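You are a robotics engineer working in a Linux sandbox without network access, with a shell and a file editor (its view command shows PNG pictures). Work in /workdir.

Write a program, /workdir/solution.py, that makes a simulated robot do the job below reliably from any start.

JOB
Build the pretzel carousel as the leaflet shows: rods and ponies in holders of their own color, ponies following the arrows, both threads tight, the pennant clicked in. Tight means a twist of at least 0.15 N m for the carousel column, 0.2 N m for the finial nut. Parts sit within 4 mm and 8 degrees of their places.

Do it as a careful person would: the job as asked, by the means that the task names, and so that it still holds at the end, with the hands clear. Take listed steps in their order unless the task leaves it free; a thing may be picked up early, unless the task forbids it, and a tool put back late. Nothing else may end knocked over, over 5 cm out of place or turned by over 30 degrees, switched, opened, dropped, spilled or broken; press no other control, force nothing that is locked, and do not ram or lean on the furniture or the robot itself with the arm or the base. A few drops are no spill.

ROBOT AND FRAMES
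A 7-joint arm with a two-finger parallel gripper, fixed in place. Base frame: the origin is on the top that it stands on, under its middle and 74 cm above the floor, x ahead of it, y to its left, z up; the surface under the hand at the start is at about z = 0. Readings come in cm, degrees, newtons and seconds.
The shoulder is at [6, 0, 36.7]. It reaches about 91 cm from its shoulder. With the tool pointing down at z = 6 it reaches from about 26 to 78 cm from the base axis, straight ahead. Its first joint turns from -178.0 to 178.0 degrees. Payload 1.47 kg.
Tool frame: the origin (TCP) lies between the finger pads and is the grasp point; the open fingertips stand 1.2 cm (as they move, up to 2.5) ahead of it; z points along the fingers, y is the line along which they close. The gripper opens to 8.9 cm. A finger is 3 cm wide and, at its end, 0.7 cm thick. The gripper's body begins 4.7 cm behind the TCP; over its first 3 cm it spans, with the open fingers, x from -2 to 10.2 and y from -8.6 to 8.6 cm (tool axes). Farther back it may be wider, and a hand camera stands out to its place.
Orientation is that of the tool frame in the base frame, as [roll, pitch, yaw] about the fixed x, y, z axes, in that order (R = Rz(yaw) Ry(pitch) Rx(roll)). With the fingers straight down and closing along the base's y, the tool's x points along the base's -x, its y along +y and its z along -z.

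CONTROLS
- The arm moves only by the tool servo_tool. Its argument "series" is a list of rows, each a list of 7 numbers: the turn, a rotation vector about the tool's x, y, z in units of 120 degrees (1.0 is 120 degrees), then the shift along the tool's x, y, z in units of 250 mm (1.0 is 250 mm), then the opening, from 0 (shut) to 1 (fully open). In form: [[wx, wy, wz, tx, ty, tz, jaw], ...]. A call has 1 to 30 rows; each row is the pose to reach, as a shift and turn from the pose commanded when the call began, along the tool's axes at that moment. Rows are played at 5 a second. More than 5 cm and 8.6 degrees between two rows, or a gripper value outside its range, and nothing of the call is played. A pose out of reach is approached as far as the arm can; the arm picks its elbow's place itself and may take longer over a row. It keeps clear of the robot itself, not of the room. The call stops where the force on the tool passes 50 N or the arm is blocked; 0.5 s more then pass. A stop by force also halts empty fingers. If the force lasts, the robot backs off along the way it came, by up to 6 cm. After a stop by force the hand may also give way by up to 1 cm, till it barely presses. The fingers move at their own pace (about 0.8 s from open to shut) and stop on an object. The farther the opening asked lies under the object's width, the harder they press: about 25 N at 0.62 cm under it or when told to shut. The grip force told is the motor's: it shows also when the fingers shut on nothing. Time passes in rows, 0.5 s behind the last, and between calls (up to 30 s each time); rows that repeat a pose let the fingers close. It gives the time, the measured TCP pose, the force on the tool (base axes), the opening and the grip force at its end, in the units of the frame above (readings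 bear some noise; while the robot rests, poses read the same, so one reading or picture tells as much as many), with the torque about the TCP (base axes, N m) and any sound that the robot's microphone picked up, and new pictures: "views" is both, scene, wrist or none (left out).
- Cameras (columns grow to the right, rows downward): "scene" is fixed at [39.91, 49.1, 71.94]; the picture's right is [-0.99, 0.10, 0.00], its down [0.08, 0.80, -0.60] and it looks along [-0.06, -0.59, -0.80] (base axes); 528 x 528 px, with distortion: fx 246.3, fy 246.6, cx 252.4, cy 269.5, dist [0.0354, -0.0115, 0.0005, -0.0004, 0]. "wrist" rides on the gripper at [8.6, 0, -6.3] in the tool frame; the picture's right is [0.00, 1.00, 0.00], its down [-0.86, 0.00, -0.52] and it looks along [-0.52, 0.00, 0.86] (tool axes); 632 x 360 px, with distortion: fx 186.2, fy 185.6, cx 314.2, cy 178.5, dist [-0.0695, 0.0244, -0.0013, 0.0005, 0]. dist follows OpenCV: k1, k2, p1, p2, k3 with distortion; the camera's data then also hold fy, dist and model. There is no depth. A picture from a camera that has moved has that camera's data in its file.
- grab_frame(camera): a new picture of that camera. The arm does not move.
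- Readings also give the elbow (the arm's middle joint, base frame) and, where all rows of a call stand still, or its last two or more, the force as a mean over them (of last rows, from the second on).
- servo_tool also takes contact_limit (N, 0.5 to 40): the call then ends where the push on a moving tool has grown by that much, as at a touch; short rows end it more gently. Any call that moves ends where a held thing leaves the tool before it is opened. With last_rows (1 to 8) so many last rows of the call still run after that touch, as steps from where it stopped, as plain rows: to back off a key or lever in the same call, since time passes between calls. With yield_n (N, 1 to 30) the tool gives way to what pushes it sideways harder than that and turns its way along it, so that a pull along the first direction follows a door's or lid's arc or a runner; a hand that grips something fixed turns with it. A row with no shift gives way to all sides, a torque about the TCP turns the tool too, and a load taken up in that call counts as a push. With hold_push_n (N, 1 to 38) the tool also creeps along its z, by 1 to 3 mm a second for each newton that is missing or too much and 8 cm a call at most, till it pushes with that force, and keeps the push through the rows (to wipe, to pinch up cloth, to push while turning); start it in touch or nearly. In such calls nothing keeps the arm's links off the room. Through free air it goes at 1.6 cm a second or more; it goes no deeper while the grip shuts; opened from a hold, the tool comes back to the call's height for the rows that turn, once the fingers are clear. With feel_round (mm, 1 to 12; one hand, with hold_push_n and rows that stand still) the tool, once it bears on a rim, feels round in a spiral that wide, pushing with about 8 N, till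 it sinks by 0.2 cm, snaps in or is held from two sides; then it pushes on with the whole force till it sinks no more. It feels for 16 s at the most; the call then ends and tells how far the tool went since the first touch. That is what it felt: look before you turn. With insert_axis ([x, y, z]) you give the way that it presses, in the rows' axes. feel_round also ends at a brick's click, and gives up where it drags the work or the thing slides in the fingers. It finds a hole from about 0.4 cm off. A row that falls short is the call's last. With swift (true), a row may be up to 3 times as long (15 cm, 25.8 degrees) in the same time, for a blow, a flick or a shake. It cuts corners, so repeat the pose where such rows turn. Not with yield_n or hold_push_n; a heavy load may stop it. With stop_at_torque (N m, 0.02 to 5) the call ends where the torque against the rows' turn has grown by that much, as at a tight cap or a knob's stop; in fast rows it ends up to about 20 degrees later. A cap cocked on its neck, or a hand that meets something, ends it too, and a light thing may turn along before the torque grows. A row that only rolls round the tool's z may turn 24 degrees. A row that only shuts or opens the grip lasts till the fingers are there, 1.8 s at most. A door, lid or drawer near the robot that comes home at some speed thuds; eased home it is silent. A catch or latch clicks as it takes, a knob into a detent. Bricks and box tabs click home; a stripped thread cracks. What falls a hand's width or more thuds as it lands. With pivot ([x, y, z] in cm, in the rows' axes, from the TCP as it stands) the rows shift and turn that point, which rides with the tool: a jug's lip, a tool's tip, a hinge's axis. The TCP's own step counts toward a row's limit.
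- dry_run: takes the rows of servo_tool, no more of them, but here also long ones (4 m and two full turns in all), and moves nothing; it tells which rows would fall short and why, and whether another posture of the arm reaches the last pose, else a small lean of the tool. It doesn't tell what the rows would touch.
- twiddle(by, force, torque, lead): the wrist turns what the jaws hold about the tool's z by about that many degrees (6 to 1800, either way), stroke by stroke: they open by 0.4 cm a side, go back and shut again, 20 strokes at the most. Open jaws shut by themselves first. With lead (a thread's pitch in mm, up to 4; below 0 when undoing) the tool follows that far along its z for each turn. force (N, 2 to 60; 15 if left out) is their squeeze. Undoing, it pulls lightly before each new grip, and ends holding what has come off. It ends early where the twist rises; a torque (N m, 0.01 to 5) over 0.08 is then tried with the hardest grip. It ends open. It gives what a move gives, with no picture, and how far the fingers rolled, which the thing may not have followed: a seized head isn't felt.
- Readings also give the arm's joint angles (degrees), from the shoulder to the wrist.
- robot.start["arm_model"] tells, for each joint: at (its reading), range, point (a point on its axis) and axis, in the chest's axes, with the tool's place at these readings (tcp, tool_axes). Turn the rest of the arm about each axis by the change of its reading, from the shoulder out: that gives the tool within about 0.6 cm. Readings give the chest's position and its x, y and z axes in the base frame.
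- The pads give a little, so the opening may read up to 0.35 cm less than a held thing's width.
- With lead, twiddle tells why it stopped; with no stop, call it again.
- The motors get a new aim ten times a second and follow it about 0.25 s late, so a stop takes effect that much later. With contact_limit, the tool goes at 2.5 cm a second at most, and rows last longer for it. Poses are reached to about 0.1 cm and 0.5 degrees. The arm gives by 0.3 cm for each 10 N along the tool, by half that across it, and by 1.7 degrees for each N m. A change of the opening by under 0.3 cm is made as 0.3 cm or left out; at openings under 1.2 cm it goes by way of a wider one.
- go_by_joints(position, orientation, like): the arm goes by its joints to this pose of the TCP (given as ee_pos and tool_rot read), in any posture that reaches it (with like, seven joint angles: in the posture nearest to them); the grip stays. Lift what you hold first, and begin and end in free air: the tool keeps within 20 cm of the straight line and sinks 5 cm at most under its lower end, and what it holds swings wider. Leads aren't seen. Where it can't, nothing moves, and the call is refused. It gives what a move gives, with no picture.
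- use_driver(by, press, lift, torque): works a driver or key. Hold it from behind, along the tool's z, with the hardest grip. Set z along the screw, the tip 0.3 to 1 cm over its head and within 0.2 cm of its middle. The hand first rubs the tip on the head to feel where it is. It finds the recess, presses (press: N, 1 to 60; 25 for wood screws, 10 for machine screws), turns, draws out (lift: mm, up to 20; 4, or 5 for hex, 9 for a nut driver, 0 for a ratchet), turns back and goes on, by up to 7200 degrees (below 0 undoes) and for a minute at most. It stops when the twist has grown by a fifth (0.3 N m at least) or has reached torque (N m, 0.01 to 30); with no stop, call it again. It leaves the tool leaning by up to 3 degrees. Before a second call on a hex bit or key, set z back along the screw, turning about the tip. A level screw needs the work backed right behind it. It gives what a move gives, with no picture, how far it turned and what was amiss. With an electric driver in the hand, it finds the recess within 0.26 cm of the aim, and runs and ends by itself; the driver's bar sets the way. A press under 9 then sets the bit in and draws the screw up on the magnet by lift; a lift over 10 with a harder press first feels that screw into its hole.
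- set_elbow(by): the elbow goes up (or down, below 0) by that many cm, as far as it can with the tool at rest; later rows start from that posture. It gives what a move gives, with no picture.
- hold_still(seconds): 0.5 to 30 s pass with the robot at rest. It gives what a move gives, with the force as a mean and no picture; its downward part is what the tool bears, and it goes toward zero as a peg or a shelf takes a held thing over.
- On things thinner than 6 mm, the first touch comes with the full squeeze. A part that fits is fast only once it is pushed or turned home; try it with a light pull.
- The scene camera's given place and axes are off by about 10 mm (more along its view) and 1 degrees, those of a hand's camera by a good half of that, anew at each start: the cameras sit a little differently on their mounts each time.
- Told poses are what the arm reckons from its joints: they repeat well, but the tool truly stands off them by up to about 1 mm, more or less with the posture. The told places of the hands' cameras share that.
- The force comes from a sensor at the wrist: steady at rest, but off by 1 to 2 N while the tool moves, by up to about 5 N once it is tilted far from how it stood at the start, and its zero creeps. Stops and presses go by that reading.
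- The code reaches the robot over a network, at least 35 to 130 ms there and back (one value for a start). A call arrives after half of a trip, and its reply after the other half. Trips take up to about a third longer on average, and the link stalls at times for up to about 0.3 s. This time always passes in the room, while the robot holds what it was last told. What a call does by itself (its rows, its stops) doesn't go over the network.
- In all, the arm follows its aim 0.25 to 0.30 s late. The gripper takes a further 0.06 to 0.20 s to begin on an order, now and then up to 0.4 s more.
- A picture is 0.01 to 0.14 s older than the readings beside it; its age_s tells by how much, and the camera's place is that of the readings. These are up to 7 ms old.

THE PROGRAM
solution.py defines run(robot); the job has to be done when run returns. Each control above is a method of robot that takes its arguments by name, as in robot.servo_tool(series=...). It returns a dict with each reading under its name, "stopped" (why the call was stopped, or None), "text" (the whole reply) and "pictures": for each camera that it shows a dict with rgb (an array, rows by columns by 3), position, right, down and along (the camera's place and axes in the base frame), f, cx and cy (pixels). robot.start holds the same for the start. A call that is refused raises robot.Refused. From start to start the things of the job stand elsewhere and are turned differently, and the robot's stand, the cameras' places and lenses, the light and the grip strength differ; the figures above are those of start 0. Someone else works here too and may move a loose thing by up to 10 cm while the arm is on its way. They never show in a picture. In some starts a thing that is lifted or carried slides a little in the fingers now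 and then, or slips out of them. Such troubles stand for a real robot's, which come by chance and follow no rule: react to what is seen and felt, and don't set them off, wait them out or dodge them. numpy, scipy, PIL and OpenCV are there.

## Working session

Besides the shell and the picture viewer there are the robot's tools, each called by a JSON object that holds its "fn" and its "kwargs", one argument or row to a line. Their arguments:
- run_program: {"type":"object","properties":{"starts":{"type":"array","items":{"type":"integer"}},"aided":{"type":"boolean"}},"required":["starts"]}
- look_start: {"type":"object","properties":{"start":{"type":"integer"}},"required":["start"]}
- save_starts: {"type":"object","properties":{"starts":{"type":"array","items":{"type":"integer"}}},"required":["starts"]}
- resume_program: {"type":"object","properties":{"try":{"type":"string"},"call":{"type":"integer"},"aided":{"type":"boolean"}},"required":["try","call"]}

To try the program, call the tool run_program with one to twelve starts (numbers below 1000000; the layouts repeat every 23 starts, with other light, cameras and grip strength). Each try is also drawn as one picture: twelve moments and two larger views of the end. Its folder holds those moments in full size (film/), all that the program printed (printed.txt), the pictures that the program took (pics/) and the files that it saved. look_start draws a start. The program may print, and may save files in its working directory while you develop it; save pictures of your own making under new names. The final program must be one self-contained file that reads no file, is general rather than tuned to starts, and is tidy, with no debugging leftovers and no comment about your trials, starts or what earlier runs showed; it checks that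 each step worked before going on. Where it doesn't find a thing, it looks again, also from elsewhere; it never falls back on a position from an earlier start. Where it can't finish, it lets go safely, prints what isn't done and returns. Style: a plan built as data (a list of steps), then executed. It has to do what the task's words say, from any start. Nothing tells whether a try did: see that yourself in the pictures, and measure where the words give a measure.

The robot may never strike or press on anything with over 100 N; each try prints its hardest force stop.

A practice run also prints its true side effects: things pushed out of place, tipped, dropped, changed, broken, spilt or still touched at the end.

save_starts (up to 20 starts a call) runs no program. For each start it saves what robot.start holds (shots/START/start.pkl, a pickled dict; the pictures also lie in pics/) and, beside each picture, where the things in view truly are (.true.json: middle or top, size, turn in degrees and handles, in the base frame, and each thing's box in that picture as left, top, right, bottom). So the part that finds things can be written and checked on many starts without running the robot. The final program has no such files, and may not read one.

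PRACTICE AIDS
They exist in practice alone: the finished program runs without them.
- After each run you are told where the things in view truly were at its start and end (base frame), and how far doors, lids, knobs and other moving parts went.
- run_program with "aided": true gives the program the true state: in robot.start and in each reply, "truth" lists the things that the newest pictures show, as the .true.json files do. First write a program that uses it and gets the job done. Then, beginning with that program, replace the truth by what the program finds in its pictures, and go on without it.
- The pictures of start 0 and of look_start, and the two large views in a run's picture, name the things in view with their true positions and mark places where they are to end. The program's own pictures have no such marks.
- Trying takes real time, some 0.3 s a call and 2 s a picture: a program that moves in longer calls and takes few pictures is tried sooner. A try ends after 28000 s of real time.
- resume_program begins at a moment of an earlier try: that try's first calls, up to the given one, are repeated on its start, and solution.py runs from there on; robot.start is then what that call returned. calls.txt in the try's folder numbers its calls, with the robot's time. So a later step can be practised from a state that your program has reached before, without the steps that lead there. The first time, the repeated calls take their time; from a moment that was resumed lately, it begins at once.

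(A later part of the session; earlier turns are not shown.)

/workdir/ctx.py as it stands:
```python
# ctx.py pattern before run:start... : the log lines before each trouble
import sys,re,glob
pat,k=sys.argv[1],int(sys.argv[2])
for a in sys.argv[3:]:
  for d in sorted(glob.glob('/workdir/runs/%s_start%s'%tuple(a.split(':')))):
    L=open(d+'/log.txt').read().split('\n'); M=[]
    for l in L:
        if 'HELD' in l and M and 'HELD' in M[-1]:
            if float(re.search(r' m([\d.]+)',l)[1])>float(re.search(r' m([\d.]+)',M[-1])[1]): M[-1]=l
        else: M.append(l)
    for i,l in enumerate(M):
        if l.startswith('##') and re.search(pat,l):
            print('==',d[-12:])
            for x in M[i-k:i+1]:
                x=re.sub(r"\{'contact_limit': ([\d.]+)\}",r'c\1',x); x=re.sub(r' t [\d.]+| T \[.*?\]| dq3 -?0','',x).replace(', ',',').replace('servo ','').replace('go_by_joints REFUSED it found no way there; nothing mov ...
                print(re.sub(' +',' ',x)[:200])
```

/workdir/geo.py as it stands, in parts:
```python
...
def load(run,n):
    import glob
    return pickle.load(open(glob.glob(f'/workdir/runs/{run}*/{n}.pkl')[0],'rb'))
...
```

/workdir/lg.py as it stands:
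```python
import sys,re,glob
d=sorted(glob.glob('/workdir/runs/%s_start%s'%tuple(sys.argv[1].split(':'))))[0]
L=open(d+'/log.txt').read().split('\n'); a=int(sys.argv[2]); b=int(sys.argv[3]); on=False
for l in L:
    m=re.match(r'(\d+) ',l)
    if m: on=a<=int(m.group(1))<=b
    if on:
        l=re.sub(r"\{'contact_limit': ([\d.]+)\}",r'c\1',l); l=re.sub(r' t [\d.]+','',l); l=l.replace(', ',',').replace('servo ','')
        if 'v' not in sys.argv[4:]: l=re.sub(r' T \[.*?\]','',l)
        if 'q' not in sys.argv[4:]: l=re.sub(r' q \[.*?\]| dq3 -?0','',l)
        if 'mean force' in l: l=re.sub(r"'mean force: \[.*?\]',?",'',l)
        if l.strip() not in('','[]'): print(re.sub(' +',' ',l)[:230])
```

```bash
cd /workdir && python3 ctx.py "no free way" 40 047:1034 | head -75 | cut -c1-190; ls runs/047_start1034/job*
```

```text
== 47_start1034
254 n1 d0.00 [42.61,5.51,28.61] [179.9,14.8,-69.5] F [0.6,-0.3,0.1] w 1.99 q [0,-12,1,137,16,62,62]
255 go_by dq 2 [21.64,-28.49,21.46] [-179.8,14.9,-125.6] F [0.7,-0.3,0.2] w 1.99 q [-66,-12,-2,149,15,52,47]
256 pic p064
 fit purple pony n68 m0.97 [-0.02 -0.03 0. ] [-0. -0. -0.4] | err [ 0.03 -0.08] z0 1.0/1.0 tilt 0 dyaw 0.1
257 c7.0 n5 d11.30 [21.69,-28.58,10.18] [-179.9,14.9,-126.0] F [0.8,-0.2,0.2] w 1.99 q [-64,8,-2,151,27,31,36]
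258 pic p065
 fit purple pony n59 m0.69 [-0.06 0.06 0. ] [-0. -0. -0.3] | err [-0.02 -0.02] z0 1.0/1.0 tilt 0 dyaw -0.2
259 c7.0 n2 d1.90 dq3 1 [21.6,-28.52,8.33] [-179.9,14.9,-126.0] F [0.5,-0.4,0.2] w 1.99 q [-64,12,-1,151,30,28,33]
260 c4.0 n6 d1.60 dq3 1 [21.66,-28.54,6.65] [-179.9,14.9,-126.0] F [0.6,-0.4,0.3] w 1.99 q [-64,16,0,150,32,25,31]
261 n1 d0.00 [21.66,-28.53,6.65] [-179.9,14.9,-126.0] F [0.6,-0.5,0.3] w 0.8 q [-64,16,0,150,32,25,31]
262 n3 d1.60 dq3 -1 [21.6,-28.5,8.25] [-179.9,14.9,-126.0] F [0.7,-0.4,0.2] w 0.8 q [-64,12,-2,151,30,28,33]
263 n2 d0.00 [21.61,-28.51,8.25] [-179.9,14.9,-126.0] F [0.7,-0.3,0.2] w 0.8 q [-64,12,-2,150,30,28,33]
264 n13 d13.20 dq3 -4 [21.67,-28.53,21.46] [-179.9,14.9,-126.0] F [0.6,-0.4,0.0] w 0.8 q [-63,-12,-5,149,15,52,48]
265 go_by dq 2 [21.66,-28.54,21.46] [-179.9,15.2,54.7] F [0.4,-0.5,0.2] w 0.8 q [-52,-20,-2,159,-25,39,-90]
266 pic p066
 fit purple pony HELD n43 m0.77 [-0. 0.06 0.09] [ 0.7 -0. -0. ] | err [ 0.03 -0.05] z0 15.9/15.8 tilt 0 dyaw -0.3
 fit pony tray n106 m0.61 [-0. -0.07 -0. ] [0. 0. 0.] 
267 c7.0 n5 d11.34 dq3 -1 [21.59,-28.68,10.19] [-179.5,14.9,54.6] F [0.8,-0.5,0.4] w 0.8 q [-58,5,-4,158,-52,17,-66]
268 pic p067
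 fit purple pony HELD n36 m0.78 [-0. -0.02 0.04] [-0.3 0. 0. ] | err [ 0.04 -0.06] z0 4.6/4.5 tilt 0 dyaw -0.5
 fit pony tray n97 m0.63 [0.03 0.04 0.06] [ 0. 0. -0.1] 
269 c7.0 n2 d1.90 dq3 -2 [21.65,-28.67,8.25] [-179.5,14.9,54.6] F [0.8,-0.4,0.3] w 0.8 q [-57,10,-6,156,-60,14,-58]
270 c3.0 n28 d2.60 dq3 -2 [21.64,-28.58,6.69] [-179.5,14.9,54.6] F [0.9,-0.8,0.8] w 0.8 q [-55,14,-8,154,-67,12,-51]
 ['stopped in row 18: TOUCH']
271 n1 d0.00 [21.63,-28.57,6.68] [-179.5,14.9,54.6] F [0.8,-0.6,0.6] w 2.04 q [-55,14,-8,154,-67,12,-51]
272 n3 d1.56 dq3 2 [21.6,-28.57,8.2] [-179.5,14.9,54.6] F [0.9,-0.5,0.0] w 2.04 q [-57,10,-6,156,-61,14,-58]
273 n13 d13.24 dq3 2 [21.59,-28.56,21.5] [-179.5,14.9,54.6] F [1.0,-0.4,-0.2] w 2.04 q [-51,-20,-4,159,-25,39,-90]
274 n1 d0.00 [21.58,-28.56,21.49] [-179.5,14.9,54.6] F [0.8,-0.4,-0.1] w 6.49 q [-51,-20,-4,159,-25,39,-90]
275 go_by dq 1 [21.9,-28.74,20.36] [179.9,29.9,-35.7] F [0.6,-0.2,0.2] w 6.49 q [-53,7,-1,130,-10,72,-14]
276 pic p068
 fit purple pony n68 m0.91 [ 0.02 0.08 -0. ] [0. 0. 0.3] | err [-0. 0.01] z0 1.0/1.0 tilt 0 dyaw -0.3
277 c7.0 n5 d11.30 dq3 -1 [21.85,-28.65,9.04] [179.9,29.9,-35.6] F [0.7,0.1,0.3] w 6.49 q [-53,22,-2,132,-11,54,-11]
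278 pic p069
 fit purple pony n70 m0.79 [-0.04 -0.05 -0.01] [ 0. -0. 0.3] | err [-0.04 -0.04] z0 1.0/1.0 tilt 0 dyaw 0.0
279 c7.0 n2 d1.90 dq3 2 [21.9,-28.7,7.18] [179.9,29.9,-35.1] F [0.9,-0.3,0.4] w 6.49 q [-55,25,-1,132,-12,52,-10]
280 c4.0 n5 d1.60 [21.86,-28.7,5.58] [179.9,29.9,-35.1] F [0.7,-0.2,0.6] w 6.49 q [-54,28,-1,132,-13,49,-10]
281 n1 d0.00 [21.85,-28.72,5.62] [179.8,29.9,-35.1] F [0.3,-0.5,1.8] w 5.27 q [-54,28,-1,132,-13,49,-10]
282 n3 d1.60 [21.86,-28.66,7.22] [179.9,29.9,-35.1] F [0.8,-0.3,0.1] w 5.27 q [-54,25,-1,132,-12,52,-10]
283 n2 d0.00 [21.86,-28.68,7.22] [179.9,29.9,-35.1] F [0.7,-0.2,0.2] w 5.27 q [-54,25,-1,132,-12,52,-10]
284 n13 d13.20 [21.87,-28.7,20.38] [-179.8,30.1,-34.9] F [0.7,-0.2,0.0] w 5.27 q [-54,7,-1,130,-10,72,-14]
## seat the purple pony: there is no free way [760s]
== 47_start1034
255 go_by dq 2 [21.64,-28.49,21.46] [-179.8,14.9,-125.6] F [0.7,-0.3,0.2] w 1.99 q [-66,-12,-2,149,15,52,47]
256 pic p064
 fit purple pony n68 m0.97 [-0.02 -0.03 0. ] [-0. -0. -0.4] | err [ 0.03 -0.08] z0 1.0/1.0 tilt 0 dyaw 0.1
257 c7.0 n5 d11.30 [21.69,-28.58,10.18] [-179.9,14.9,-126.0] F [0.8,-0.2,0.2] w 1.99 q [-64,8,-2,151,27,31,36]
258 pic p065
 fit purple pony n59 m0.69 [-0.06 0.06 0. ] [-0. -0. -0.3] | err [-0.02 -0.02] z0 1.0/1.0 tilt 0 dyaw -0.2
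259 c7.0 n2 d1.90 dq3 1 [21.6,-28.52,8.33] [-179.9,14.9,-126.0] F [0.5,-0.4,0.2] w 1.99 q [-64,12,-1,151,30,28,33]
260 c4.0 n6 d1.60 dq3 1 [21.66,-28.54,6.65] [-179.9,14.9,-126.0] F [0.6,-0.4,0.3] w 1.99 q [-64,16,0,150,32,25,31]
261 n1 d0.00 [21.66,-28.53,6.65] [-179.9,14.9,-126.0] F [0.6,-0.5,0.3] w 0.8 q [-64,16,0,150,32,25,31]
262 n3 d1.60 dq3 -1 [21.6,-28.5,8.25] [-179.9,14.9,-126.0] F [0.7,-0.4,0.2] w 0.8 q [-64,12,-2,151,30,28,33]
263 n2 d0.00 [21.61,-28.51,8.25] [-179.9,14.9,-126.0] F [0.7,-0.3,0.2] w 0.8 q [-64,12,-2,150,30,28,33]
264 n13 d13.20 dq3 -4 [21.67,-28.53,21.46] [-179.9,14.9,-126.0] F [0.6,-0.4,0.0] w 0.8 q [-63,-12,-5,149,15,52,48]
265 go_by dq 2 [21.66,-28.54,21.46] [-179.9,15.2,54.7] F [0.4,-0.5,0.2] w 0.8 q [-52,-20,-2,159,-25,39,-90]
266 pic p066
 fit purple pony HELD n43 m0.77 [-0. 0.06 0.09] [ 0.7 -0. -0. ] | err [ 0.03 -0.05] z0 15.9/15.8 tilt 0 dyaw -0.3
 fit pony tray n106 m0.61 [-0. -0.07 -0. ] [0. 0. 0.] 
267 c7.0 n5 d11.34 dq3 -1 [21.59,-28.68,10.19] [-179.5,14.9,54.6] F [0.8,-0.5,0.4] w 0.8 q [-58,5,-4,158,-52,17,-66]
268 pic p067
 fit purple pony HELD n36 m0.78 [-0. -0.02 0.04] [-0.3 0. 0. ] | err [ 0.04 -0.06] z0 4.6/4.5 tilt 0 dyaw -0.5
 fit pony tray n97 m0.63 [0.03 0.04 0.06] [ 0. 0. -0.1] 
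269 c7.0 n2 d1.90 dq3 -2 [21.65,-28.67,8.25] [-179.5,14.9,54.6] F [0.8,-0.4,0.3] w 0.8 q [-57,10,-6,156,-60,14,-58]
270 c3.0 n28 d2.60 dq3 -2 [21.64,-28.58,6.69] [-179.5,14.9,54.6] F [0.9,-0.8,0.8] w 0.8 q [-55,14,-8,154,-67,12,-51]
 ['stopped in row 18: TOUCH']
271 n1 d0.00 [21.63,-28.57,6.68] [-179.5,14.9,54.6] F [0.8,-0.6,0.6] w 2.04 q [-55,14,-8,154,-67,12,-51]
272 n3 d1.56 dq3 2 [21.6,-28.57,8.2] [-179.5,14.9,54.6] F [0.9,-0.5,0.0] w 2.04 q [-57,10,-6,156,-61,14,-58]
273 n13 d13.24 dq3 2 [21.59,-28.56,21.5] [-179.5,14.9,54.6] F [1.0,-0.4,-0.2] w 2.04 q [-51,-20,-4,159,-25,39,-90]
274 n1 d0.00 [21.58,-28.56,21.49] [-179.5,14.9,54.6] F [0.8,-0.4,-0.1] w 6.49 q [-51,-20,-4,159,-25,39,-90]
275 go_by dq 1 [21.9,-28.74,20.36] [179.9,29.9,-35.7] F [0.6,-0.2,0.2] w 6.49 q [-53,7,-1,130,-10,72,-14]
276 pic p068
 fit purple pony n68 m0.91 [ 0.02 0.08 -0. ] [0. 0. 0.3] | err [-0. 0.01] z0 1.0/1.0 tilt 0 dyaw -0.3
277 c7.0 n5 d11.30 dq3 -1 [21.85,-28.65,9.04] [179.9,29.9,-35.6] F [0.7,0.1,0.3] w 6.49 q [-53,22,-2,132,-11,54,-11]
278 pic p069
runs/047_start1034/job0030.pkl
runs/047_start1034/job0096.pkl
runs/047_start1034/job0124.pkl
runs/047_start1034/job0146.pkl
runs/047_start1034/job0167.pkl
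runs/047_start1034/job0188.pkl
runs/047_start1034/job0210.pkl
runs/047_start1034/job0231.pkl
runs/047_start1034/job0253.pkl
runs/047_start1034/job0284.pkl
runs/047_start1034/job0346.pkl
runs/047_start1034/job0408.pkl
runs/047_start1034/job0470.pkl
runs/047_start1034/job0532.pkl
runs/047_start1034/job0594.pkl
runs/047_start1034/job0629.pkl
runs/047_start1034/job0651.pkl
runs/047_start1034/job0690.pkl
runs/047_start1034/job0714.pkl
runs/047_start1034/job0758.pkl
runs/047_start1034/job0802.pklTraceback (most recent call last):
  File "/workdir/ctx.py", line 16, in <module>
    print(re.sub(' +',' ',x)[:200])
    ~~~~~^^^^^^^^^^^^^^^^^^^^^^^^^^
BrokenPipeError: [Errno 32] Broken pipe
```

```bash
cd /workdir && grep -n "##" runs/047_start1031/log.txt | tail -22; python3 ctx.py "pennant is not where" 22 047:1031 | head -60 | cut -c1-190
```

```text
706:## done: seat the blue pony [882s]
832:## done: seat the yellow pony [949s]
927:## done: seat the blue pony [992s]
964:## done: look over the base [1049s]
967:## done: seat the blue pony [1056s]
1005:## done: seat the canopy [1105s]
1050:## done: screw on the finial nut [1461s]
1112:## click in the pennant: the pennant is not where it was [1588s]
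1125:## click in the pennant: no grip serves for the pennant [1612s]
1157:## click in the pennant: no grip serves for the pennant [1684s]
1177:## click in the pennant: the pennant is not where it was [1727s]
1178:## click in the pennant: no grip serves for the pennant [1730s]
1196:## click in the pennant: the pennant is not where it was [1769s]
1197:## click in the pennant: no grip serves for the pennant [1771s]
1218:## click in the pennant: the pennant is not where it was [1817s]
1219:## click in the pennant: no grip serves for the pennant [1820s]
1249:## click in the pennant: no grip serves for the pennant [1899s]
1280:## click in the pennant: no grip serves for the pennant [1967s]
1299:## click in the pennant: no grip serves for the pennant [2010s]
1317:## click in the pennant: the pennant is not where it was [2048s]
1319:## not done: click in the pennant [2055s]
1320:## end real 2055s cpu 308s mem 382
== 47_start1031
 fit base n99 m0.97 [-0. -0. -0.03] [ 0. -0. -0.] | err [-0.08 -0.02] z0 -0.0/0.0 tilt 0 dyaw -0.3
514 {'hold_push_n': 5,'feel_round': 4,'insert_axis': [-0.5,-0.0,0.87]} n3 d0.00 dq3 -1 [32.25,35.01,24.68] [180.0,-29.8,78.6] F [-0.6,-0.2,1.0] w 0.59 q [53,-10,0,151,47,17,-68]
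 ['the tool went since the first touch: [0.02,-0.61,-1.31]','stopped in row 3: it sank and bears again,or is held from two sides']
515 n2 d0.10 [32.28,35.03,24.7] [179.9,-29.9,78.6] F [-0.5,-0.3,3.1] w 0.59 q [53,-10,0,151,47,17,-68]
516 n2 d0.10 [32.36,35.04,24.71] [179.9,-29.9,78.6] F [-0.9,-0.9,5.3] w 0.59 q [53,-10,0,151,47,17,-68]
517 n2 d0.10 [32.39,35.04,24.72] [179.8,-30.0,78.6] F [-0.6,-1.0,6.7] w 0.59 q [53,-10,0,151,48,17,-69]
518 n2 d0.10 [32.4,35.06,24.71] [179.8,-29.9,78.6] F [-1.0,-2.6,8.0] w 0.59 q [53,-10,0,151,47,17,-68]
519 n2 d0.10 [32.4,35.06,24.71] [179.7,-30.0,78.7] F [-1.1,-2.2,10.1] w 0.59 q [54,-10,0,151,48,16,-69]
520 n2 d0.10 [32.42,35.06,24.69] [179.7,-30.0,78.7] F [-1.6,-2.7,11.6] w 0.59 q [54,-10,0,151,48,16,-69]
521 n2 d0.10 [32.48,35.08,24.64] [179.7,-30.1,78.7] F [-1.5,-2.3,12.6] w 0.59 q [54,-10,0,151,48,16,-69]
522 n2 d0.10 [32.46,35.09,24.6] [179.5,-30.1,78.7] F [-0.7,-2.6,12.7] w 0.59 q [54,-10,0,151,48,16,-70]
523 n2 d0.10 [32.48,35.14,24.47] [179.5,-30.2,78.7] F [-1.3,-3.1,15.8] w 0.59 q [54,-10,0,151,49,16,-70]
524 n1 d0.00 [32.47,35.12,24.45] [179.5,-30.1,78.7] F [-0.6,-0.3,0.7] w 4.61 q [54,-10,0,151,49,16,-70]
525 n4 d3.12 dq3 2 [32.05,35.57,26.87] [179.9,-29.9,78.6] F [-0.6,-0.3,0.6] w 4.61 q [51,-13,2,151,41,20,-62]
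526 set_e {'by': 6} [32.05,35.57,26.85] [179.9,-29.9,78.6] F [-0.6,-0.2,0.5] w 4.61 q [51,-13,2,151,41,20,-62]
 ['out of reach,approached as far as the arm can: row 1']
527 n2 d0.43 [32.16,35.59,27.28] [179.9,-29.9,78.6] F [-0.4,0.0,0.5] w 4.61 q [50,-14,2,150,40,20,-61]
528 n4 d2.42 dq3 1 [32.28,35.57,29.68] [179.9,-29.9,78.6] F [-0.2,0.1,0.5] w 4.61 q [48,-17,3,149,35,25,-56]
529 n1 d0.00 [32.28,35.57,29.67] [179.9,-29.9,78.6] F [-0.3,0.1,0.6] w 0.0 q [48,-17,3,149,35,25,-56]
530 go_by dq 9 [32.26,36.0,32.15] [180.0,-0.1,108.6] F [-0.7,-0.5,0.8] w 0.0 q [45,-4,8,122,1,62,-55]
531 pic p128
 fit pennant n71 m0.37 [-0.09 -0.29 0.01] [ 0. -0. 0.7] 
## click in the pennant: the pennant is not where it was [1588s]
== 47_start1031
569 pic p144
 locate pennant 4 conv 0.62 tilt 94 
## click in the pennant: no grip serves for the pennant [1684s]
570 go_by dq 1 [39.96,44.95,26.59] [-175.9,-34.0,-162.4] F [-0.7,-0.2,0.7] w 4.64 q [36,59,29,42,-7,113,-141]
571 go_by dq 3 [48.39,47.58,28.18] [179.8,-31.0,160.1] F [-0.5,-0.1,0.5] w 4.64 q [37,55,3,44,24,97,-122]
572 pic p145
573 go_by dq 3 [38.9,58.48,28.14] [-179.8,-30.9,139.8] F [-0.5,0.0,0.7] w 4.64 q [49,43,3,68,30,72,-99]
574 pic p146
575 go_by dq 3 [12.36,50.38,28.13] [179.6,-30.9,-159.9] F [-0.6,-0.9,0.8] w 4.64 q [69,24,3,94,23,82,-135]
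576 pic p147
577 go_by dq 3 [11.97,66.58,28.18] [-179.9,-31.0,159.8] F [-0.2,-0.2,0.3] w 4.64 q [74,40,3,73,32,67,-97]
578 pic p148
579 go_by dq 1 [13.81,27.67,28.15] [179.9,-31.1,-180.0] F [-0.6,-0.3,0.8] w 4.64 q [56,-19,-1,146,26,74,-136]
580 pic p149
581 go_by dq 0 [45.28,14.93,28.16] [179.6,-31.1,100.1] F [-0.4,0.1,0.3] w 4.64 q [7,-5,0,134,37,59,-115]
582 pic p150
583 go_by dq 1 [40.37,-10.98,28.12] [-179.8,-31.1,0.0] F [-0.1,0.1,0.4] w 4.64 q [-18,-36,-1,168,28,20,-43]
584 pic p151
585 go_by dq 3 [42.62,1.44,24.73] [-179.0,-41.1,4.4] F [-0.2,-0.4,0.2] w 4.64 q [15,-26,-11,178,12,-14,-14]
586 go_by dq 3 [20.87,-12.31,22.62] [-179.7,-59.9,-120.1] F [-0.8,-0.6,0.4] w 4.64 q [43,28,-27,146,148,-60,-17]
587 pic p152
 locate pennant 8 conv 0.33 tilt 82 
## click in the pennant: the pennant is not where it was [1727s]
== 47_start1031
586 go_by dq 3 [20.87,-12.31,22.62] [-179.7,-59.9,-120.1] F [-0.8,-0.6,0.4] w 4.64 q [43,28,-27,146,148,-60,-17]
587 pic p152
 locate pennant 8 conv 0.33 tilt 82 
## click in the pennant: the pennant is not where it was [1727s]
## click in the pennant: no grip serves for the pennant [1730s]
588 go_by dq 3 [20.88,-12.33,22.63] [-179.8,-59.9,-120.0] F [-0.9,-0.5,0.4] w 4.64 q [43,28,-27,146,148,-60,-18]
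589 pic p153
590 go_by dq 4 [42.5,-7.43,28.2] [179.7,-30.9,-60.0] F [-0.3,-0.2,0.2] w 4.64 q [39,3,-26,130,139,-46,-78]
591 pic p154
592 go_by dq 5 [40.57,20.46,28.17] [-179.9,-31.1,-20.0] F [-0.1,-0.2,0.1] w 4.64 q [77,9,-25,122,143,-46,-82]
593 pic p155
```

```bash
cd /workdir && python3 lg.py 047:1031 497 514 | cut -c1-170; python3 lg.py 047:1031 531 569 | grep -v "go_by\|pic" | cut -c1-170; cat src/l_eyes.py | sed -n 95,252p
```

```text
497 n1 d0.00 [16.93,21.98,6.14] [173.6,-26.0,-142.9] F [-0.6,-0.5,0.6] w 0.59
 ['the forearm leant on something,up to 5 N']
498 n3 d1.80 dq3 -1 [16.87,21.96,7.92] [173.6,-26.1,-142.9] F [-0.7,0.1,0.7] w 0.59
 ['the forearm leant on something,up to 5 N']
499 n12 d12.01 dq3 -6 [16.95,21.52,19.95] [173.6,-26.1,-142.8] F [-0.7,-0.1,0.4] w 0.59
499 go_by_joints REFUSED it found no way there; nothing moved {'position': [32.9,48.0,32.6],'like': [61.3,2.4,-13.8,137.6,-60.7,-16.9,-35.0],'orientation': [130.3,-5.7,15
500 go_by dq 3 [19.31,42.5,24.33] [142.2,-5.4,-168.3] F [-0.6,-0.2,0.5] w 0.59
500 go_by_joints REFUSED it found no way there; nothing moved {'position': [32.9,48.0,32.6],'like': [61.3,2.4,-13.8,137.6,-60.7,-16.9,-35.0],'orientation': [130.3,-5.7,15
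501 go_by dq 0 [25.76,47.6,28.96] [133.4,-3.0,171.8] F [-0.8,0.0,0.6] w 0.59
502 go_by dq 2 [32.96,48.04,32.58] [130.3,-5.8,151.6] F [-0.5,0.3,0.3] w 0.59
502 go_by_joints REFUSED it found no way there; nothing moved {'position': [32.2,35.6,29.7],'like': [49.9,-16.2,0.0,147.7,36.7,27.6,-63.5],'orientation': [-180.0,-30.0,83
502 go_by_joints REFUSED it found no way there; nothing moved {'position': [39.8,40.3,32.8],'like': [56.3,-6.8,-7.7,142.4,-13.0,5.3,-48.2],'orientation': [144.5,-17.7,114
503 go_by dq 7 [38.21,44.8,33.91] [133.7,-11.3,132.5] F [1.1,-0.7,1.5] w 0.59
504 go_by dq 1 [39.77,40.35,32.9] [144.3,-17.6,115.1] F [-0.7,0.7,0.6] w 0.59
505 go_by dq 0 [32.25,35.53,29.74] [179.8,-30.1,83.7] F [-0.5,0.0,0.8] w 0.59
506 pic p124
 fit base n117 m0.95 [-0.06 0.06 -0.01] [0. 0. 0.] | err [-0.09 -0.02] z0 -0.0/0.0 tilt 0 dyaw -0.3
507 c7.0 n2 d0.72 dq3 2 [32.13,35.61,29.01] [179.8,-30.1,78.6] F [-0.4,-0.1,0.7] w 0.59
508 pic p125
 fit base n111 m0.96 [ 0.04 0.01 -0.02] [0. 0. 0.] | err [-0.04 -0.02] z0 -0.0/0.0 tilt 0 dyaw -0.3
509 c7.0 n2 d1.70 dq3 -1 [32.19,35.55,27.23] [179.8,-30.1,78.7] F [-0.3,0.1,1.0] w 0.59
510 c3.0 n13 d2.80 dq3 -1 [32.21,35.62,26.0] [179.8,-30.0,78.7] F [-0.5,-0.5,1.2] w 0.59
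 ['stopped in row 8: TOUCH']
511 c4.0 n17 d1.52 [32.22,35.62,26.0] [179.8,-30.1,78.7] F [-0.6,-0.3,1.3] w 0.59
 ['stopped in row 4: TOUCH']
512 pic p126
 fit base n99 m0.97 [-0.03 0. -0.03] [ 0. -0. -0.] | err [-0.08 -0.02] z0 -0.0/0.0 tilt 0 dyaw -0.3
513 pic p127
 fit base n99 m0.97 [-0. -0. -0.03] [ 0. -0. -0.] | err [-0.08 -0.02] z0 -0.0/0.0 tilt 0 dyaw -0.3
514 {'hold_push_n': 5,'feel_round': 4,'insert_axis': [-0.5,-0.0,0.87]} n3 d0.00 dq3 -1 [32.25,35.01,24.68] [180.0,-29.8,78.6] F [-0.6,-0.2,1.0] w 0.59
 ['the tool went since the first touch: [0.02,-0.61,-1.31]','stopped in row 3: it sank and bears again,or is held from two sides']
 fit pennant n71 m0.37 [-0.09 -0.29 0.01] [ 0. -0. 0.7] 
## click in the pennant: the pennant is not where it was [1588s]
532 n1 d0.00 [32.27,35.99,32.12] [180.0,-0.1,108.5] F [-0.8,-0.4,0.8] w 4.64
533 n2 d0.00 [32.27,35.99,32.12] [180.0,-0.1,108.5] F [-0.7,-0.4,0.9] w 4.64
 fit base n288 m0.75 [ 0.03 -0.05 -0.06] [-0. 0. 2.2] | err [-0.05 -0.07] z0 -0.1/0.0 tilt 0 dyaw 1.8
 locate pennant 3 conv 0.35 tilt 90 
 locate pennant 3 conv 0.72 tilt 90 
## click in the pennant: no grip serves for the pennant [1612s]
 locate pennant 8 conv 0.29 tilt 113 
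 locate pennant 4 conv 0.62 tilt 94 
## click in the pennant: no grip serves for the pennant [1684s]
        """Keeps a thing's pose in step with the views."""
        thing = thing.root() if thing.fast else thing
        stands = thing.host and thing.rest == "upright"
        spread = (IN_A_ROUND_HOLDER if thing.seat.turns is ROUND else IN_A_HOLDER) if stands else NEARLY_KNOWN
        if self.sees(thing, views, spread, 0.3 if thing.shape in CARRIERS else 0.42, focus) is False:
            raise Missing(thing)

    def track_in_hand(self, thing, views):
        """Notes how the held thing has slid in the fingers, and how a pony has turned. Slim things show too little
        of that, and so does a thing that is seen end on."""
        start, waist = thing.T, frame((0, 0, 3.3))
        about = frame((start @ waist)[:3, 3], rot("z", heading(self.arm.T[:3, 1]) - 90))
        results, sight = [(0.35, start)], apply(inv(start @ waist), views[0].eye)
        for drop, pitch, roll, spread, handicap in SLIPS.get(thing.shape, ())[:None if norm(sight[:2]) > 1.5 else 1]:
            turned = start @ waist @ frame(R=rot("y", -pitch) @ rot("x", roll)) @ inv(waist)
            thing.local = inv(self.arm.T) @ shifted(turned, -drop * UP)
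            fit = Fit(thing, self.scene, spread, about)
            adjust([fit], views, (4, 2.5, 1.5))
            results.append((fit.match - handicap - (fit.count < 12), thing.T))
            if max(results, key=first)[0] > 0.85 - handicap:
                break
        T = max(results, key=first)[1]
        slid = ((start - T) @ waist)[2, 3]
        thing.local = inv(self.arm.T) @ shifted(T, slid * (abs(slid) < 0.35) * UP)

    def hole_offset(self, seat, views):
        """How far the hole in a seat's guide stands to the side of the seat."""
        if not seat.guide:
            return np.zeros(3)
        self.sees(seat.guide, views, SPINNING)
        return min(apply(seat.guide.T, GUIDE_HOLES) - seat_pose(seat)[:3, 3], key=norm) * (1, 1, 0)

    def conviction(self, thing, views, spread):
        """Fits a thing to the views; tells how well its outline and its colours then agree with them, from 0 to 1."""
        fit = Fit(thing, self.scene, spread)
        adjust([fit], views, (6, 4, 3, 2, 1.5))
        colours = [agreement(colour, P, views, fit.hiders) for colour, P in thing.painted(thing.shape.body + thing.marks)]
        return fit.match * fit.count / (fit.count + 15) * min(1, 0.3 + np.mean(colours))

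    def guesses(self, thing, views, seats, spot, reach):
        """Poses that a thing may have within reach of a spot, each with the spread of its fit and a weight."""
        last, shape, chart = thing.T, thing.shape, self.chart(views)
        for seat in (seat for seat in seats if norm(seat_pose(seat)[:3, 3] - spot) < reach + 10):
            turns = seat.turns if len(seat.turns) < 3 else range(0, 360 // len(shape.turns), 20)
            yield from ((seat_pose(seat, turn), LEANING, 1.1) for turn in turns)
        for rest in shape.rests:
            for _, pose in chart.search(thing.put(last), rest, self.taken(thing), spot, reach):
                yield pose, ON_THE_TABLE, 1.1
        yield last, ON_THE_TABLE if shape in CARRIERS else ANY_WAY, 1.0
        if shape not in CARRIERS:
            places = chart.places[::2, ::2].reshape(-1, 3)
            places = places[np.linalg.norm((places - spot)[:, :2], axis=1) < reach]
            places, around = np.concatenate([places + z * UP for z in np.arange(0.5, 18)]), self.scene.others([thing])
            places = places[np.abs((self.scene.table.top + bulk(around)).nearest(places) - 2) < 2.5]
            for pose in tumbled_poses(thing, views, [other for other in around if other.shape not in CARRIERS], places):
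                yield pose, ANY_WAY, 1.0

    def likeliest(self, thing, views, seats, spot, reach):
        """The most convincing pose of a thing, with its conviction."""
        with in_thought([thing]):
            return max(((weight * self.conviction(thing.put(pose), views, spread), thing.T)
                        for pose, spread, weight in self.guesses(thing, views, seats, spot, reach)), key=first)

    def locate(self, thing, seats):
        """Looks for a thing that may have moved, going on from the likeliest place so far till it is convincing."""
        seats = self.scene.vacant([seat for seat in (*seats, *thing.berths) if seat], thing)
        if thing.held:
            below, fall = self.scene.obstacles(), (shifted(thing.T, -z * UP) for z in np.arange(0, thing.T[2, 3] + 10, 0.5))
            thing.put(next((T for T in fall if below.gap(moved_balls(T, thing.shape.balls)) < 0.3), thing.T), rest=thing.rest)
        spot, views, best = apply(thing.T, thing.shape.balls[:, :3]).mean(axis=0), [], (0, None)
        for sides, distance, lean, kept, reach, enough in SEARCH_ROUNDS:
            views = views[:kept]
            for side in heading(spot - self.motion.kin.shoulder) + np.array(sides):
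                views += self.views_of(spot, distance + 6 * (thing.shape in CARRIERS), side, lean)
            views += [] if sides else self.survey((-45, -15, 15, 45), (-18, 18), distance)
            found = self.likeliest(thing, views, seats, spot, reach) if len(views) > 1 else (0, None)
            best = max(best, found, key=first)
            if best[0] > enough:
                return thing.lay(best[1], seats)
            if best[0] > 0.3 or (found[0] and not sides):
                spot = apply((best if sides else found)[1], thing.shape.balls[:, :3]).mean(axis=0)
        raise Missing(thing)

    def take_stock(self, kit):
        """Finds every thing of the kit, looking again from other places while one is missing."""
        self.arm.slide(shifted(self.arm.T, max(0, TALLEST + 8 - self.arm.T[2, 3]) * UP))
        views = []
        for columns, rows, distance in (((-33, 0, 33), (-15, 15), 46), ((-45, -15, 15, 45), (-25, 0, 25), 50)):
            views += self.survey(columns, rows, distance)
            self.scene.table, self.scene.things, missing = Table(views), [], []
            chart = self.chart(views)
            self.find(kit.base, chart)
            self.mount = adjust([Fit(kit.base, self.scene, ON_THE_TABLE)], views, WIDE_SEARCH, self.mount)
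            chart = self.chart(views)
            for thing in kit.loose:
                if self.find(thing, chart) < 0.5:
                    missing.append(thing)
                    continue
                self.scene.things += thing.family()
                chart = self.chart(views) if thing is kit.leaflet else chart
            if not missing:
                break
        if set(missing) - {kit.peg_block}:
            raise Trouble("not found: " + ", ".join(map(str, missing)))
        self.scene.explored = True
        return views

    def study(self, kit, views):
        """Looks closely at the holders, so as to settle the camera's mount, all colours and all directions."""
        shoulder, close = self.motion.kin.shoulder, []
        for turn in (0, 40):
            outward = heading(kit.base.T[:3, 3] - shoulder)
            wishes = [(kit.base, (0, 0, BASE_TOP), 26, outward + s, -10) for s in (-120, -40, 40, 120)]
            wishes += [(kit.tray, (0, 0, 4), 27, yaw_of(kit.tray.T) + s, 10) for s in (-90, 90)]
            wishes += [(kit.rack, (0, 11.8, 4), 20, yaw_of(kit.rack.T) + 90, 0)]
            for thing, point, distance, side, lean in wishes:
                close += self.views_of(apply(thing.T, point), distance, side + turn, lean)
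            self.mount = adjust([Fit(thing, self.scene, ON_THE_TABLE) for thing in (kit.base, kit.guide, kit.canopy)],
                                views + close, (4, 2.5, 1.5, 1.5), self.mount)
            adjust([Fit(thing, self.scene, ON_THE_TABLE) for thing in self.scene.things if not thing.host], views + close)
            if self.read_colours(kit, views + close) & self.read_directions(kit, close):
                return
        raise Trouble("the colours or directions of the parts can't be made out")

    def read_colours(self, kit, views):
        """Names the colours of parts and holders; tells whether there is a holder for each part."""
        def colour_of(thing, P, colours):
            hiders = STAND + bulk(self.scene.others([thing]))
            return max(colours, key=lambda colour: agreement(colour, apply(thing.T, P), views, hiders))

        for part, colours in [(rod, ROD_COLOURS) for rod in kit.rods] + [(pony, PONY_COLOURS) for pony in kit.ponies]:
            part.colour = colour_of(part, part.shape.spots[0][1], colours)
        rims = [(apply(T, CUP_RIM), ROD_COLOURS) for T in CUPS] + [(apply(T, SLOT_RIM), PONY_COLOURS) for T in SLOTS]
        kit.base.marks = [(colour_of(kit.base, P, colours), P) for P, colours in rims]
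        return sorted(part.colour for part in kit.rods + kit.ponies) == sorted(colour for colour, _ in kit.base.marks)

    def read_directions(self, kit, views):
        """Makes out which way the arrows, the ponies and the pennant point; tells whether all of it was plain."""
        half_turn = flat(0, 0, 180)
        lightness = [tones_at(np.concatenate([apply(kit.base.T @ T @ turn, ARROW_BARBS) for T in ARROWS]), views, STAND)[:, 2]
                     for turn in (np.eye(4), half_turn)]
        margins = [np.mean(lightness[0]) - np.mean(lightness[1])]
        kit.ride = 0 if margins[0] > 0 else 180
        for pony in kit.ponies:
            hiders = STAND + bulk(self.scene.others([pony]))
            ahead, behind = (agreement(pony.colour, apply(T, PONY_HEAD), views, hiders) for T in (pony.T, pony.T @ half_turn))
            pony.local = pony.local if ahead > behind else pony.local @ half_turn
            margins.append(ahead - behind)
        pennant = kit.pennant
        hiders = STAND + bulk(self.scene.others([pennant, kit.rack]))
        cloth = apply(PENNANT_SAG, pennant.shape.spots[0][1])
        flags = {yaw: agreement("green", apply(seat_pose(pennant.seat, yaw), cloth), views, hiders)
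                 for yaw in range(0, 360, 10)}
        yaw = max(flags, key=flags.get)
        pennant.local = pennant.seat.pose @ flat(0, 0, yaw) @ PENNANT_SAG
        return min(np.abs(margins)) > 0.08
```

View /workdir/runs/047_start1031/film.png

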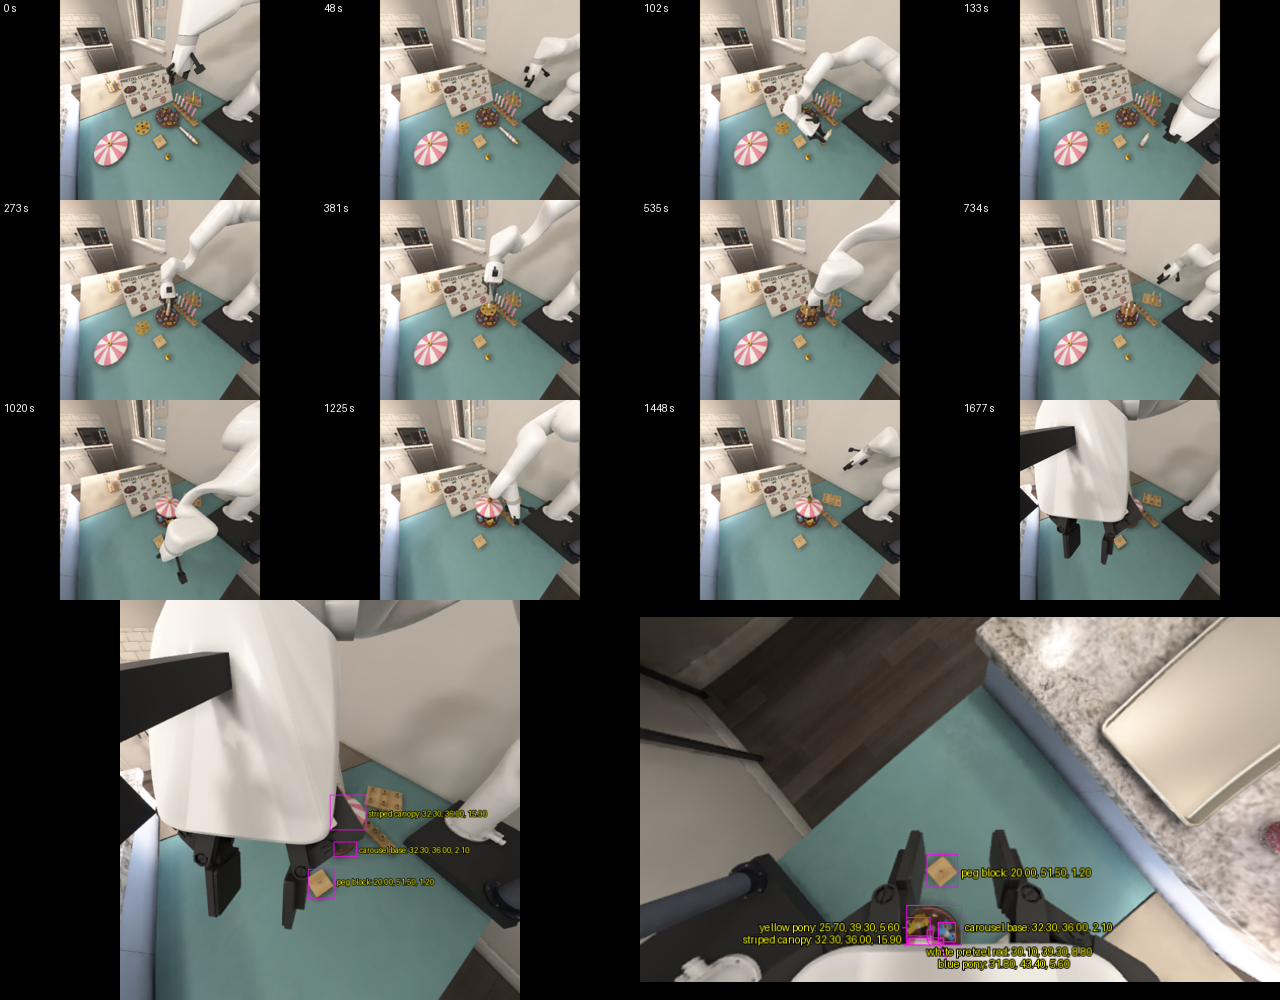

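```bash
cd /workdir && cat mont.py | head -20; python3 lg.py 047:1031 488 497 q | cut -c1-190; python3 - <<'E'
import pickle,glob,numpy as np,cv2
d='runs/047_start1031/'
for n in range(120,175):
    try: p=pickle.load(open(d+'p%03d.pkl'%n,'rb'))
    except: continue
    t=[x for x in p['truth'] or [] if 'pennant' in x['name']]
    if t: print(n,[(x['centre'],x['yaw'],x['tilt']) for x in t])
ims=[]
for n in (122,123,124,125,127,128):
    p=pickle.load(open(d+'p%03d.pkl'%n,'rb')); im=p['rgb'][90:270,200:440]; im=cv2.resize(im,None,fx=2,fy=2,interpolation=cv2.INTER_CUBIC); cv2.putText(im,str(n),(5,20),0,0.7,(255,255,0),2); ims.append(im)
cv2.imwrite('v/a.png',np.vstack([np.hstack(ims[:3]),np.hstack(ims[3:])])[...,::-1])
E
```

```text
import sys,pickle,cv2,numpy as np,glob
# mont.py rundir scale cols crop names...
d=sys.argv[1]; sc=float(sys.argv[2]); cols=int(sys.argv[3]); crop=[int(x) for x in sys.argv[4].split(',')]
ims=[]
for n in sys.argv[5:]:
    try: im=pickle.load(open(f'{d}/{n}.pkl','rb'))['rgb'][:,:,::-1]
    except FileNotFoundError: im=cv2.imread(glob.glob(f'{d}/pics/{n}*.png')[0])
    im=im[crop[1]:crop[3],crop[0]:crop[2]]
    im=cv2.resize(im,None,fx=sc,fy=sc,interpolation=cv2.INTER_CUBIC)
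    cv2.putText(im,n,(3,15),0,0.55,(0,255,255),1); ims.append(im)
while len(ims)%cols: ims.append(np.zeros_like(ims[0]))
cv2.imwrite('v/a.png',np.vstack([np.hstack(ims[i:i+cols]) for i in range(0,len(ims),cols)]))
488 n5 d3.60 dq3 0 [32.3,35.94,26.94] [-179.8,-0.1,170.6] F [-1.0,-0.3,0.4] w 3.92 q [21,-1,33,127,0,53,-117]
## done: screw on the finial nut [1461s]
489 n1 d0.00 dq3 0 [32.3,35.94,26.92] [-179.8,-0.1,170.6] F [-0.8,-0.2,0.4] w 4.61 q [21,-1,33,127,0,53,-117]
490 go_by dq 3 [36.24,48.68,27.94] [146.3,29.1,-178.8] F [-0.5,0.1,0.7] w 4.61 q [45,10,4,127,-81,-4,-59]
491 go_by dq 4 [17.01,21.53,20.01] [173.3,-25.7,-144.9] F [-1.0,-0.2,0.4] w 4.61 q [71,20,-26,128,-158,-61,-5]
492 pic p122
 fit pennant n79 m0.73 [-0.11 0.14 0. ] [0. 0. 2.5] 
493 c7.0 n5 d10.30 dq3 4 [16.87,21.74,9.67] [173.6,-26.0,-142.3] F [-0.8,-0.1,0.8] w 4.61 q [67,37,-23,126,-149,-50,-17]
494 pic p123
 fit pennant n80 m0.53 [0. 0.25 0. ] [-0. 0. -0.3] 
495 c7.0 n2 d1.72 dq3 1 [16.89,21.94,7.91] [173.6,-26.1,-142.8] F [-0.9,0.0,0.8] w 4.61 q [66,40,-21,126,-147,-48,-18]
496 c4.0 n6 d1.80 dq3 1 [16.9,22.02,6.16] [173.5,-26.0,-142.8] F [-0.9,-0.3,0.9] w 4.61 q [65,42,-20,124,-146,-46,-20]
 ['the forearm leant on something,up to 5 N']
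497 n1 d0.00 dq3 0 [16.93,21.98,6.14] [173.6,-26.0,-142.9] F [-0.6,-0.5,0.6] w 0.59 q [65,42,-20,124,-146,-46,-20]
 ['the forearm leant on something,up to 5 N']
```

View /workdir/v/a.png

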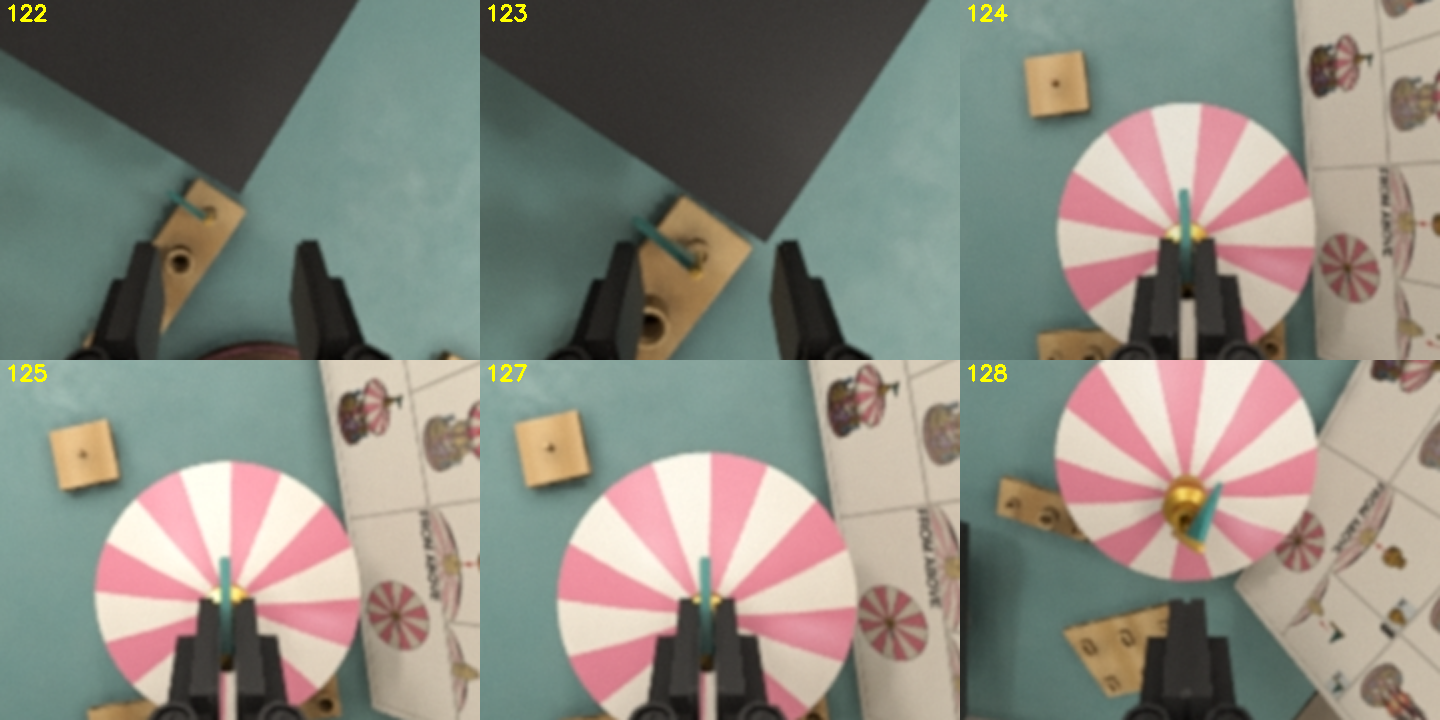

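```bash
cd /workdir && grep -c "leant" runs/04[1-7]*/log.txt | grep -v ":0"; grep -h "leant" runs/04[1-7]*/log.txt | sort | uniq -c; python3 - <<'E'
import pickle,glob,numpy as np,cv2
d='runs/047_start1031/'
ims=[]
for n in (129,130,131,132,133,134):
    p=pickle.load(open(d+'p%03d.pkl'%n,'rb')); im=p['rgb'][60:270,180:460]; im=cv2.resize(im,None,fx=1.7,fy=1.7,interpolation=cv2.INTER_CUBIC); cv2.putText(im,str(n),(5,20),0,0.7,(255,255,0),2); ims.append(im)
cv2.imwrite('v/a.png',np.vstack([np.hstack(ims[:3]),np.hstack(ims[3:])])[...,::-1])
E
cat src/d_body.py
```

```text
runs/047_start1031/log.txt:3
runs/047_start1034/log.txt:2
      3     ['the forearm leant on something, up to 5 N']
      1     ['the forearm leant on something, up to 56 N', 'stopped in row 6: the arm was blocked (forearm on something outside)']
      1     ['the forearm leant on something, up to 68 N', 'stopped in row 5: the arm was blocked (forearm on something outside)']
# ---------------------------------------------------------------- the robot's body

FULL_OPENING = 8.9
CAMERA_PLACE = np.array([8.6, 0.0, -6.3])
CAMERA_LOOK = np.array([-0.5155, 0.0, 0.8569])

# Tubes round the links with all joints at zero: link, one end, other end, radius.
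ARM_TUBES = [(0, (6, -1.5, 37), (6, 0, 28), 5.6),
             (1, (6, 8.5, 37), (6, 8.5, 49), 5.2), (1, (6, 8.5, 49), (6, -1.5, 49), 5.2),
             (2, (6, 0, 55), (11.3, 0, 66), 5.0), (2, (11.3, 3, 66), (11.3, -3, 66), 5.0),
             (3, (11.3, -6.5, 66), (3.5, -6.5, 75), 4.6), (3, (3.5, -6.5, 75), (3.5, 2.5, 75), 4.8),
             (4, (3.5, 0, 81), (3.5, 1, 88), 4.8), (4, (3.5, 1, 88), (3.5, 4, 100.3), 4.2),
             (5, (3.5, -1, 100.3), (-4.1, 0, 99), 4.4), (5, (-4.1, 0, 100), (-4.1, 0, 108), 4.2)]

# The robot's stand: plate, pedestal, the arm's foot and the camera pole.
STAND = (box(-14.2, 14.2, -13.4, 22.0, 7.0, 10.1) + cylinder(11.0, 0, 8) + cylinder(6.4, 10, 12, flat(6, 0))
         + cylinder(5.2, 12, 26, flat(6, 0)) + box(-5, 2, -3.5, 3.5, 10, 18) + cylinder(4.0, 10, 200, flat(-10, 19)))


def tip_reach(width):
    """How far the fingertips stand ahead of the TCP at this opening."""
    return math.sqrt(5.5 ** 2 - (width / 2 - 0.9) ** 2) - 2.99


def string(a, b, radius, pitch):
    """Balls from a to b."""
    a, b = np.asarray(a, float), np.asarray(b, float)
    P = np.linspace(a, b, max(2, math.ceil(norm(b - a) / pitch) + 1))
    return np.c_[P, np.full(len(P), radius)]


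def moved_balls(T, balls):
    return np.c_[apply(T, balls[:, :3]), balls[:, 3]]


def knuckle(width):
    """Where a finger is hinged, and the elbow of the link that carries it (y, z in the tool frame)."""
    hinge = np.array([width / 2 + 2.6, tip_reach(width) - 6.1])
    root = np.array([3.5, -9.1])
    along = (hinge - root) / 5.5
    return hinge, root + 4.5 * along + 2.15 * np.array([along[1], -along[0]]), root


@functools.lru_cache(maxsize=None)
def finger_balls(width):
    tip, inner = tip_reach(width), width / 2
    balls = [string((x, inner + 0.35, tip - 0.35), (x, inner + 0.35, tip - 3.6), 0.35, 0.6)
             for x in (-1.15, -0.4, 0.4, 1.15)]
    balls += [string((x, inner + 0.85, tip - 1.5), (x, inner + 1.1, tip - 3.8), 0.55, 0.7) for x in (-0.6, 0.6)]
    balls = np.concatenate(balls)
    return np.r_[balls, balls * (1, -1, 1, 1)]


@functools.lru_cache(maxsize=None)
def palm_balls(width):
    """The gripper without its finger pads, with the camera."""
    hinge, elbow, root = knuckle(width)
    balls = [string((0, *hinge), (0, *elbow), 0.85, 0.9), string((0, *elbow), (0, *root), 0.85, 0.9)]
    for x in (-0.65, 0.65):
        balls += [string((x, width / 2 + 1.3, hinge[1] + 1.8), (x, *hinge), 0.8, 0.9),
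                  string((x, width / 2 + 1.1, hinge[1] + 1.5), (x, 2.0, -7.0), 0.7, 1.0)]
    balls += [string((x, 0.5, -5.6), (x, 4.3, -5.6), 0.95, 1.0) for x in (-1.35, 0, 1.35)]
    balls += [string((x, 0.8, z), (x, y, z), r, 1.6) for side in (-1, 1)
              for x, y, z, r in ((0.9 * side, 3.7, -7.4, 1.7), (1.0 * side, 3.2, -10, 2.2), (1.0 * side, 2.2, -13, 2.8))]
    balls += [string((-4.4, y, -9.3), (-4.4, y, -11.5), 1.5, 1.1) for y in (0.7, 2.0)]
    balls = np.concatenate(balls)
    camera = np.r_[[[9.5, 0, -8.2, 2.5]], string((8, 0, -9.6), (3.5, 0, -13.2), 1.0, 1.2)]
    return np.r_[balls, balls * (1, -1, 1, 1), camera]


def hand_blocks(width):
    """What of the gripper stands in its own camera's picture (tool frame)."""
    tip = tip_reach(width)
    hinge, elbow, _ = knuckle(width)
    blocks = box(-2.4, 2.4, -5.4, 5.4, -15, -4.6)
    for s in (-1, 1):
        blocks += box(-1.5, 1.5, s * width / 2, s * (width / 2 + 0.8), tip - 1.2, tip)
        blocks += box(-1.5, 1.5, s * width / 2, s * (width / 2 + 1.5), tip - 4.0, tip - 0.9)
        blocks += box(-1.5, 1.5, s * min(width / 2, 1.2), s * (elbow[0] + 0.8), -9, hinge[1] + 1.4)
        blocks += box(-1.5, 1.5, s * width / 2, s * (hinge[0] + 0.4), hinge[1], tip - 3.6)
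    return blocks


ARM_BALLS = np.concatenate([string(a, b, r, 3.5) for _, a, b, r in ARM_TUBES])
ARM_LINKS = np.concatenate([[link] * len(string(a, b, r, 3.5)) for link, a, b, r in ARM_TUBES])


def arm_centres(links):
    """Centres of the balls round the arm, given the link motions of one posture or of many."""
    L = links[..., ARM_LINKS, :, :]
    return (L[..., :3, :3] @ ARM_BALLS[:, :3, None])[..., 0] + L[..., :3, 3]
```

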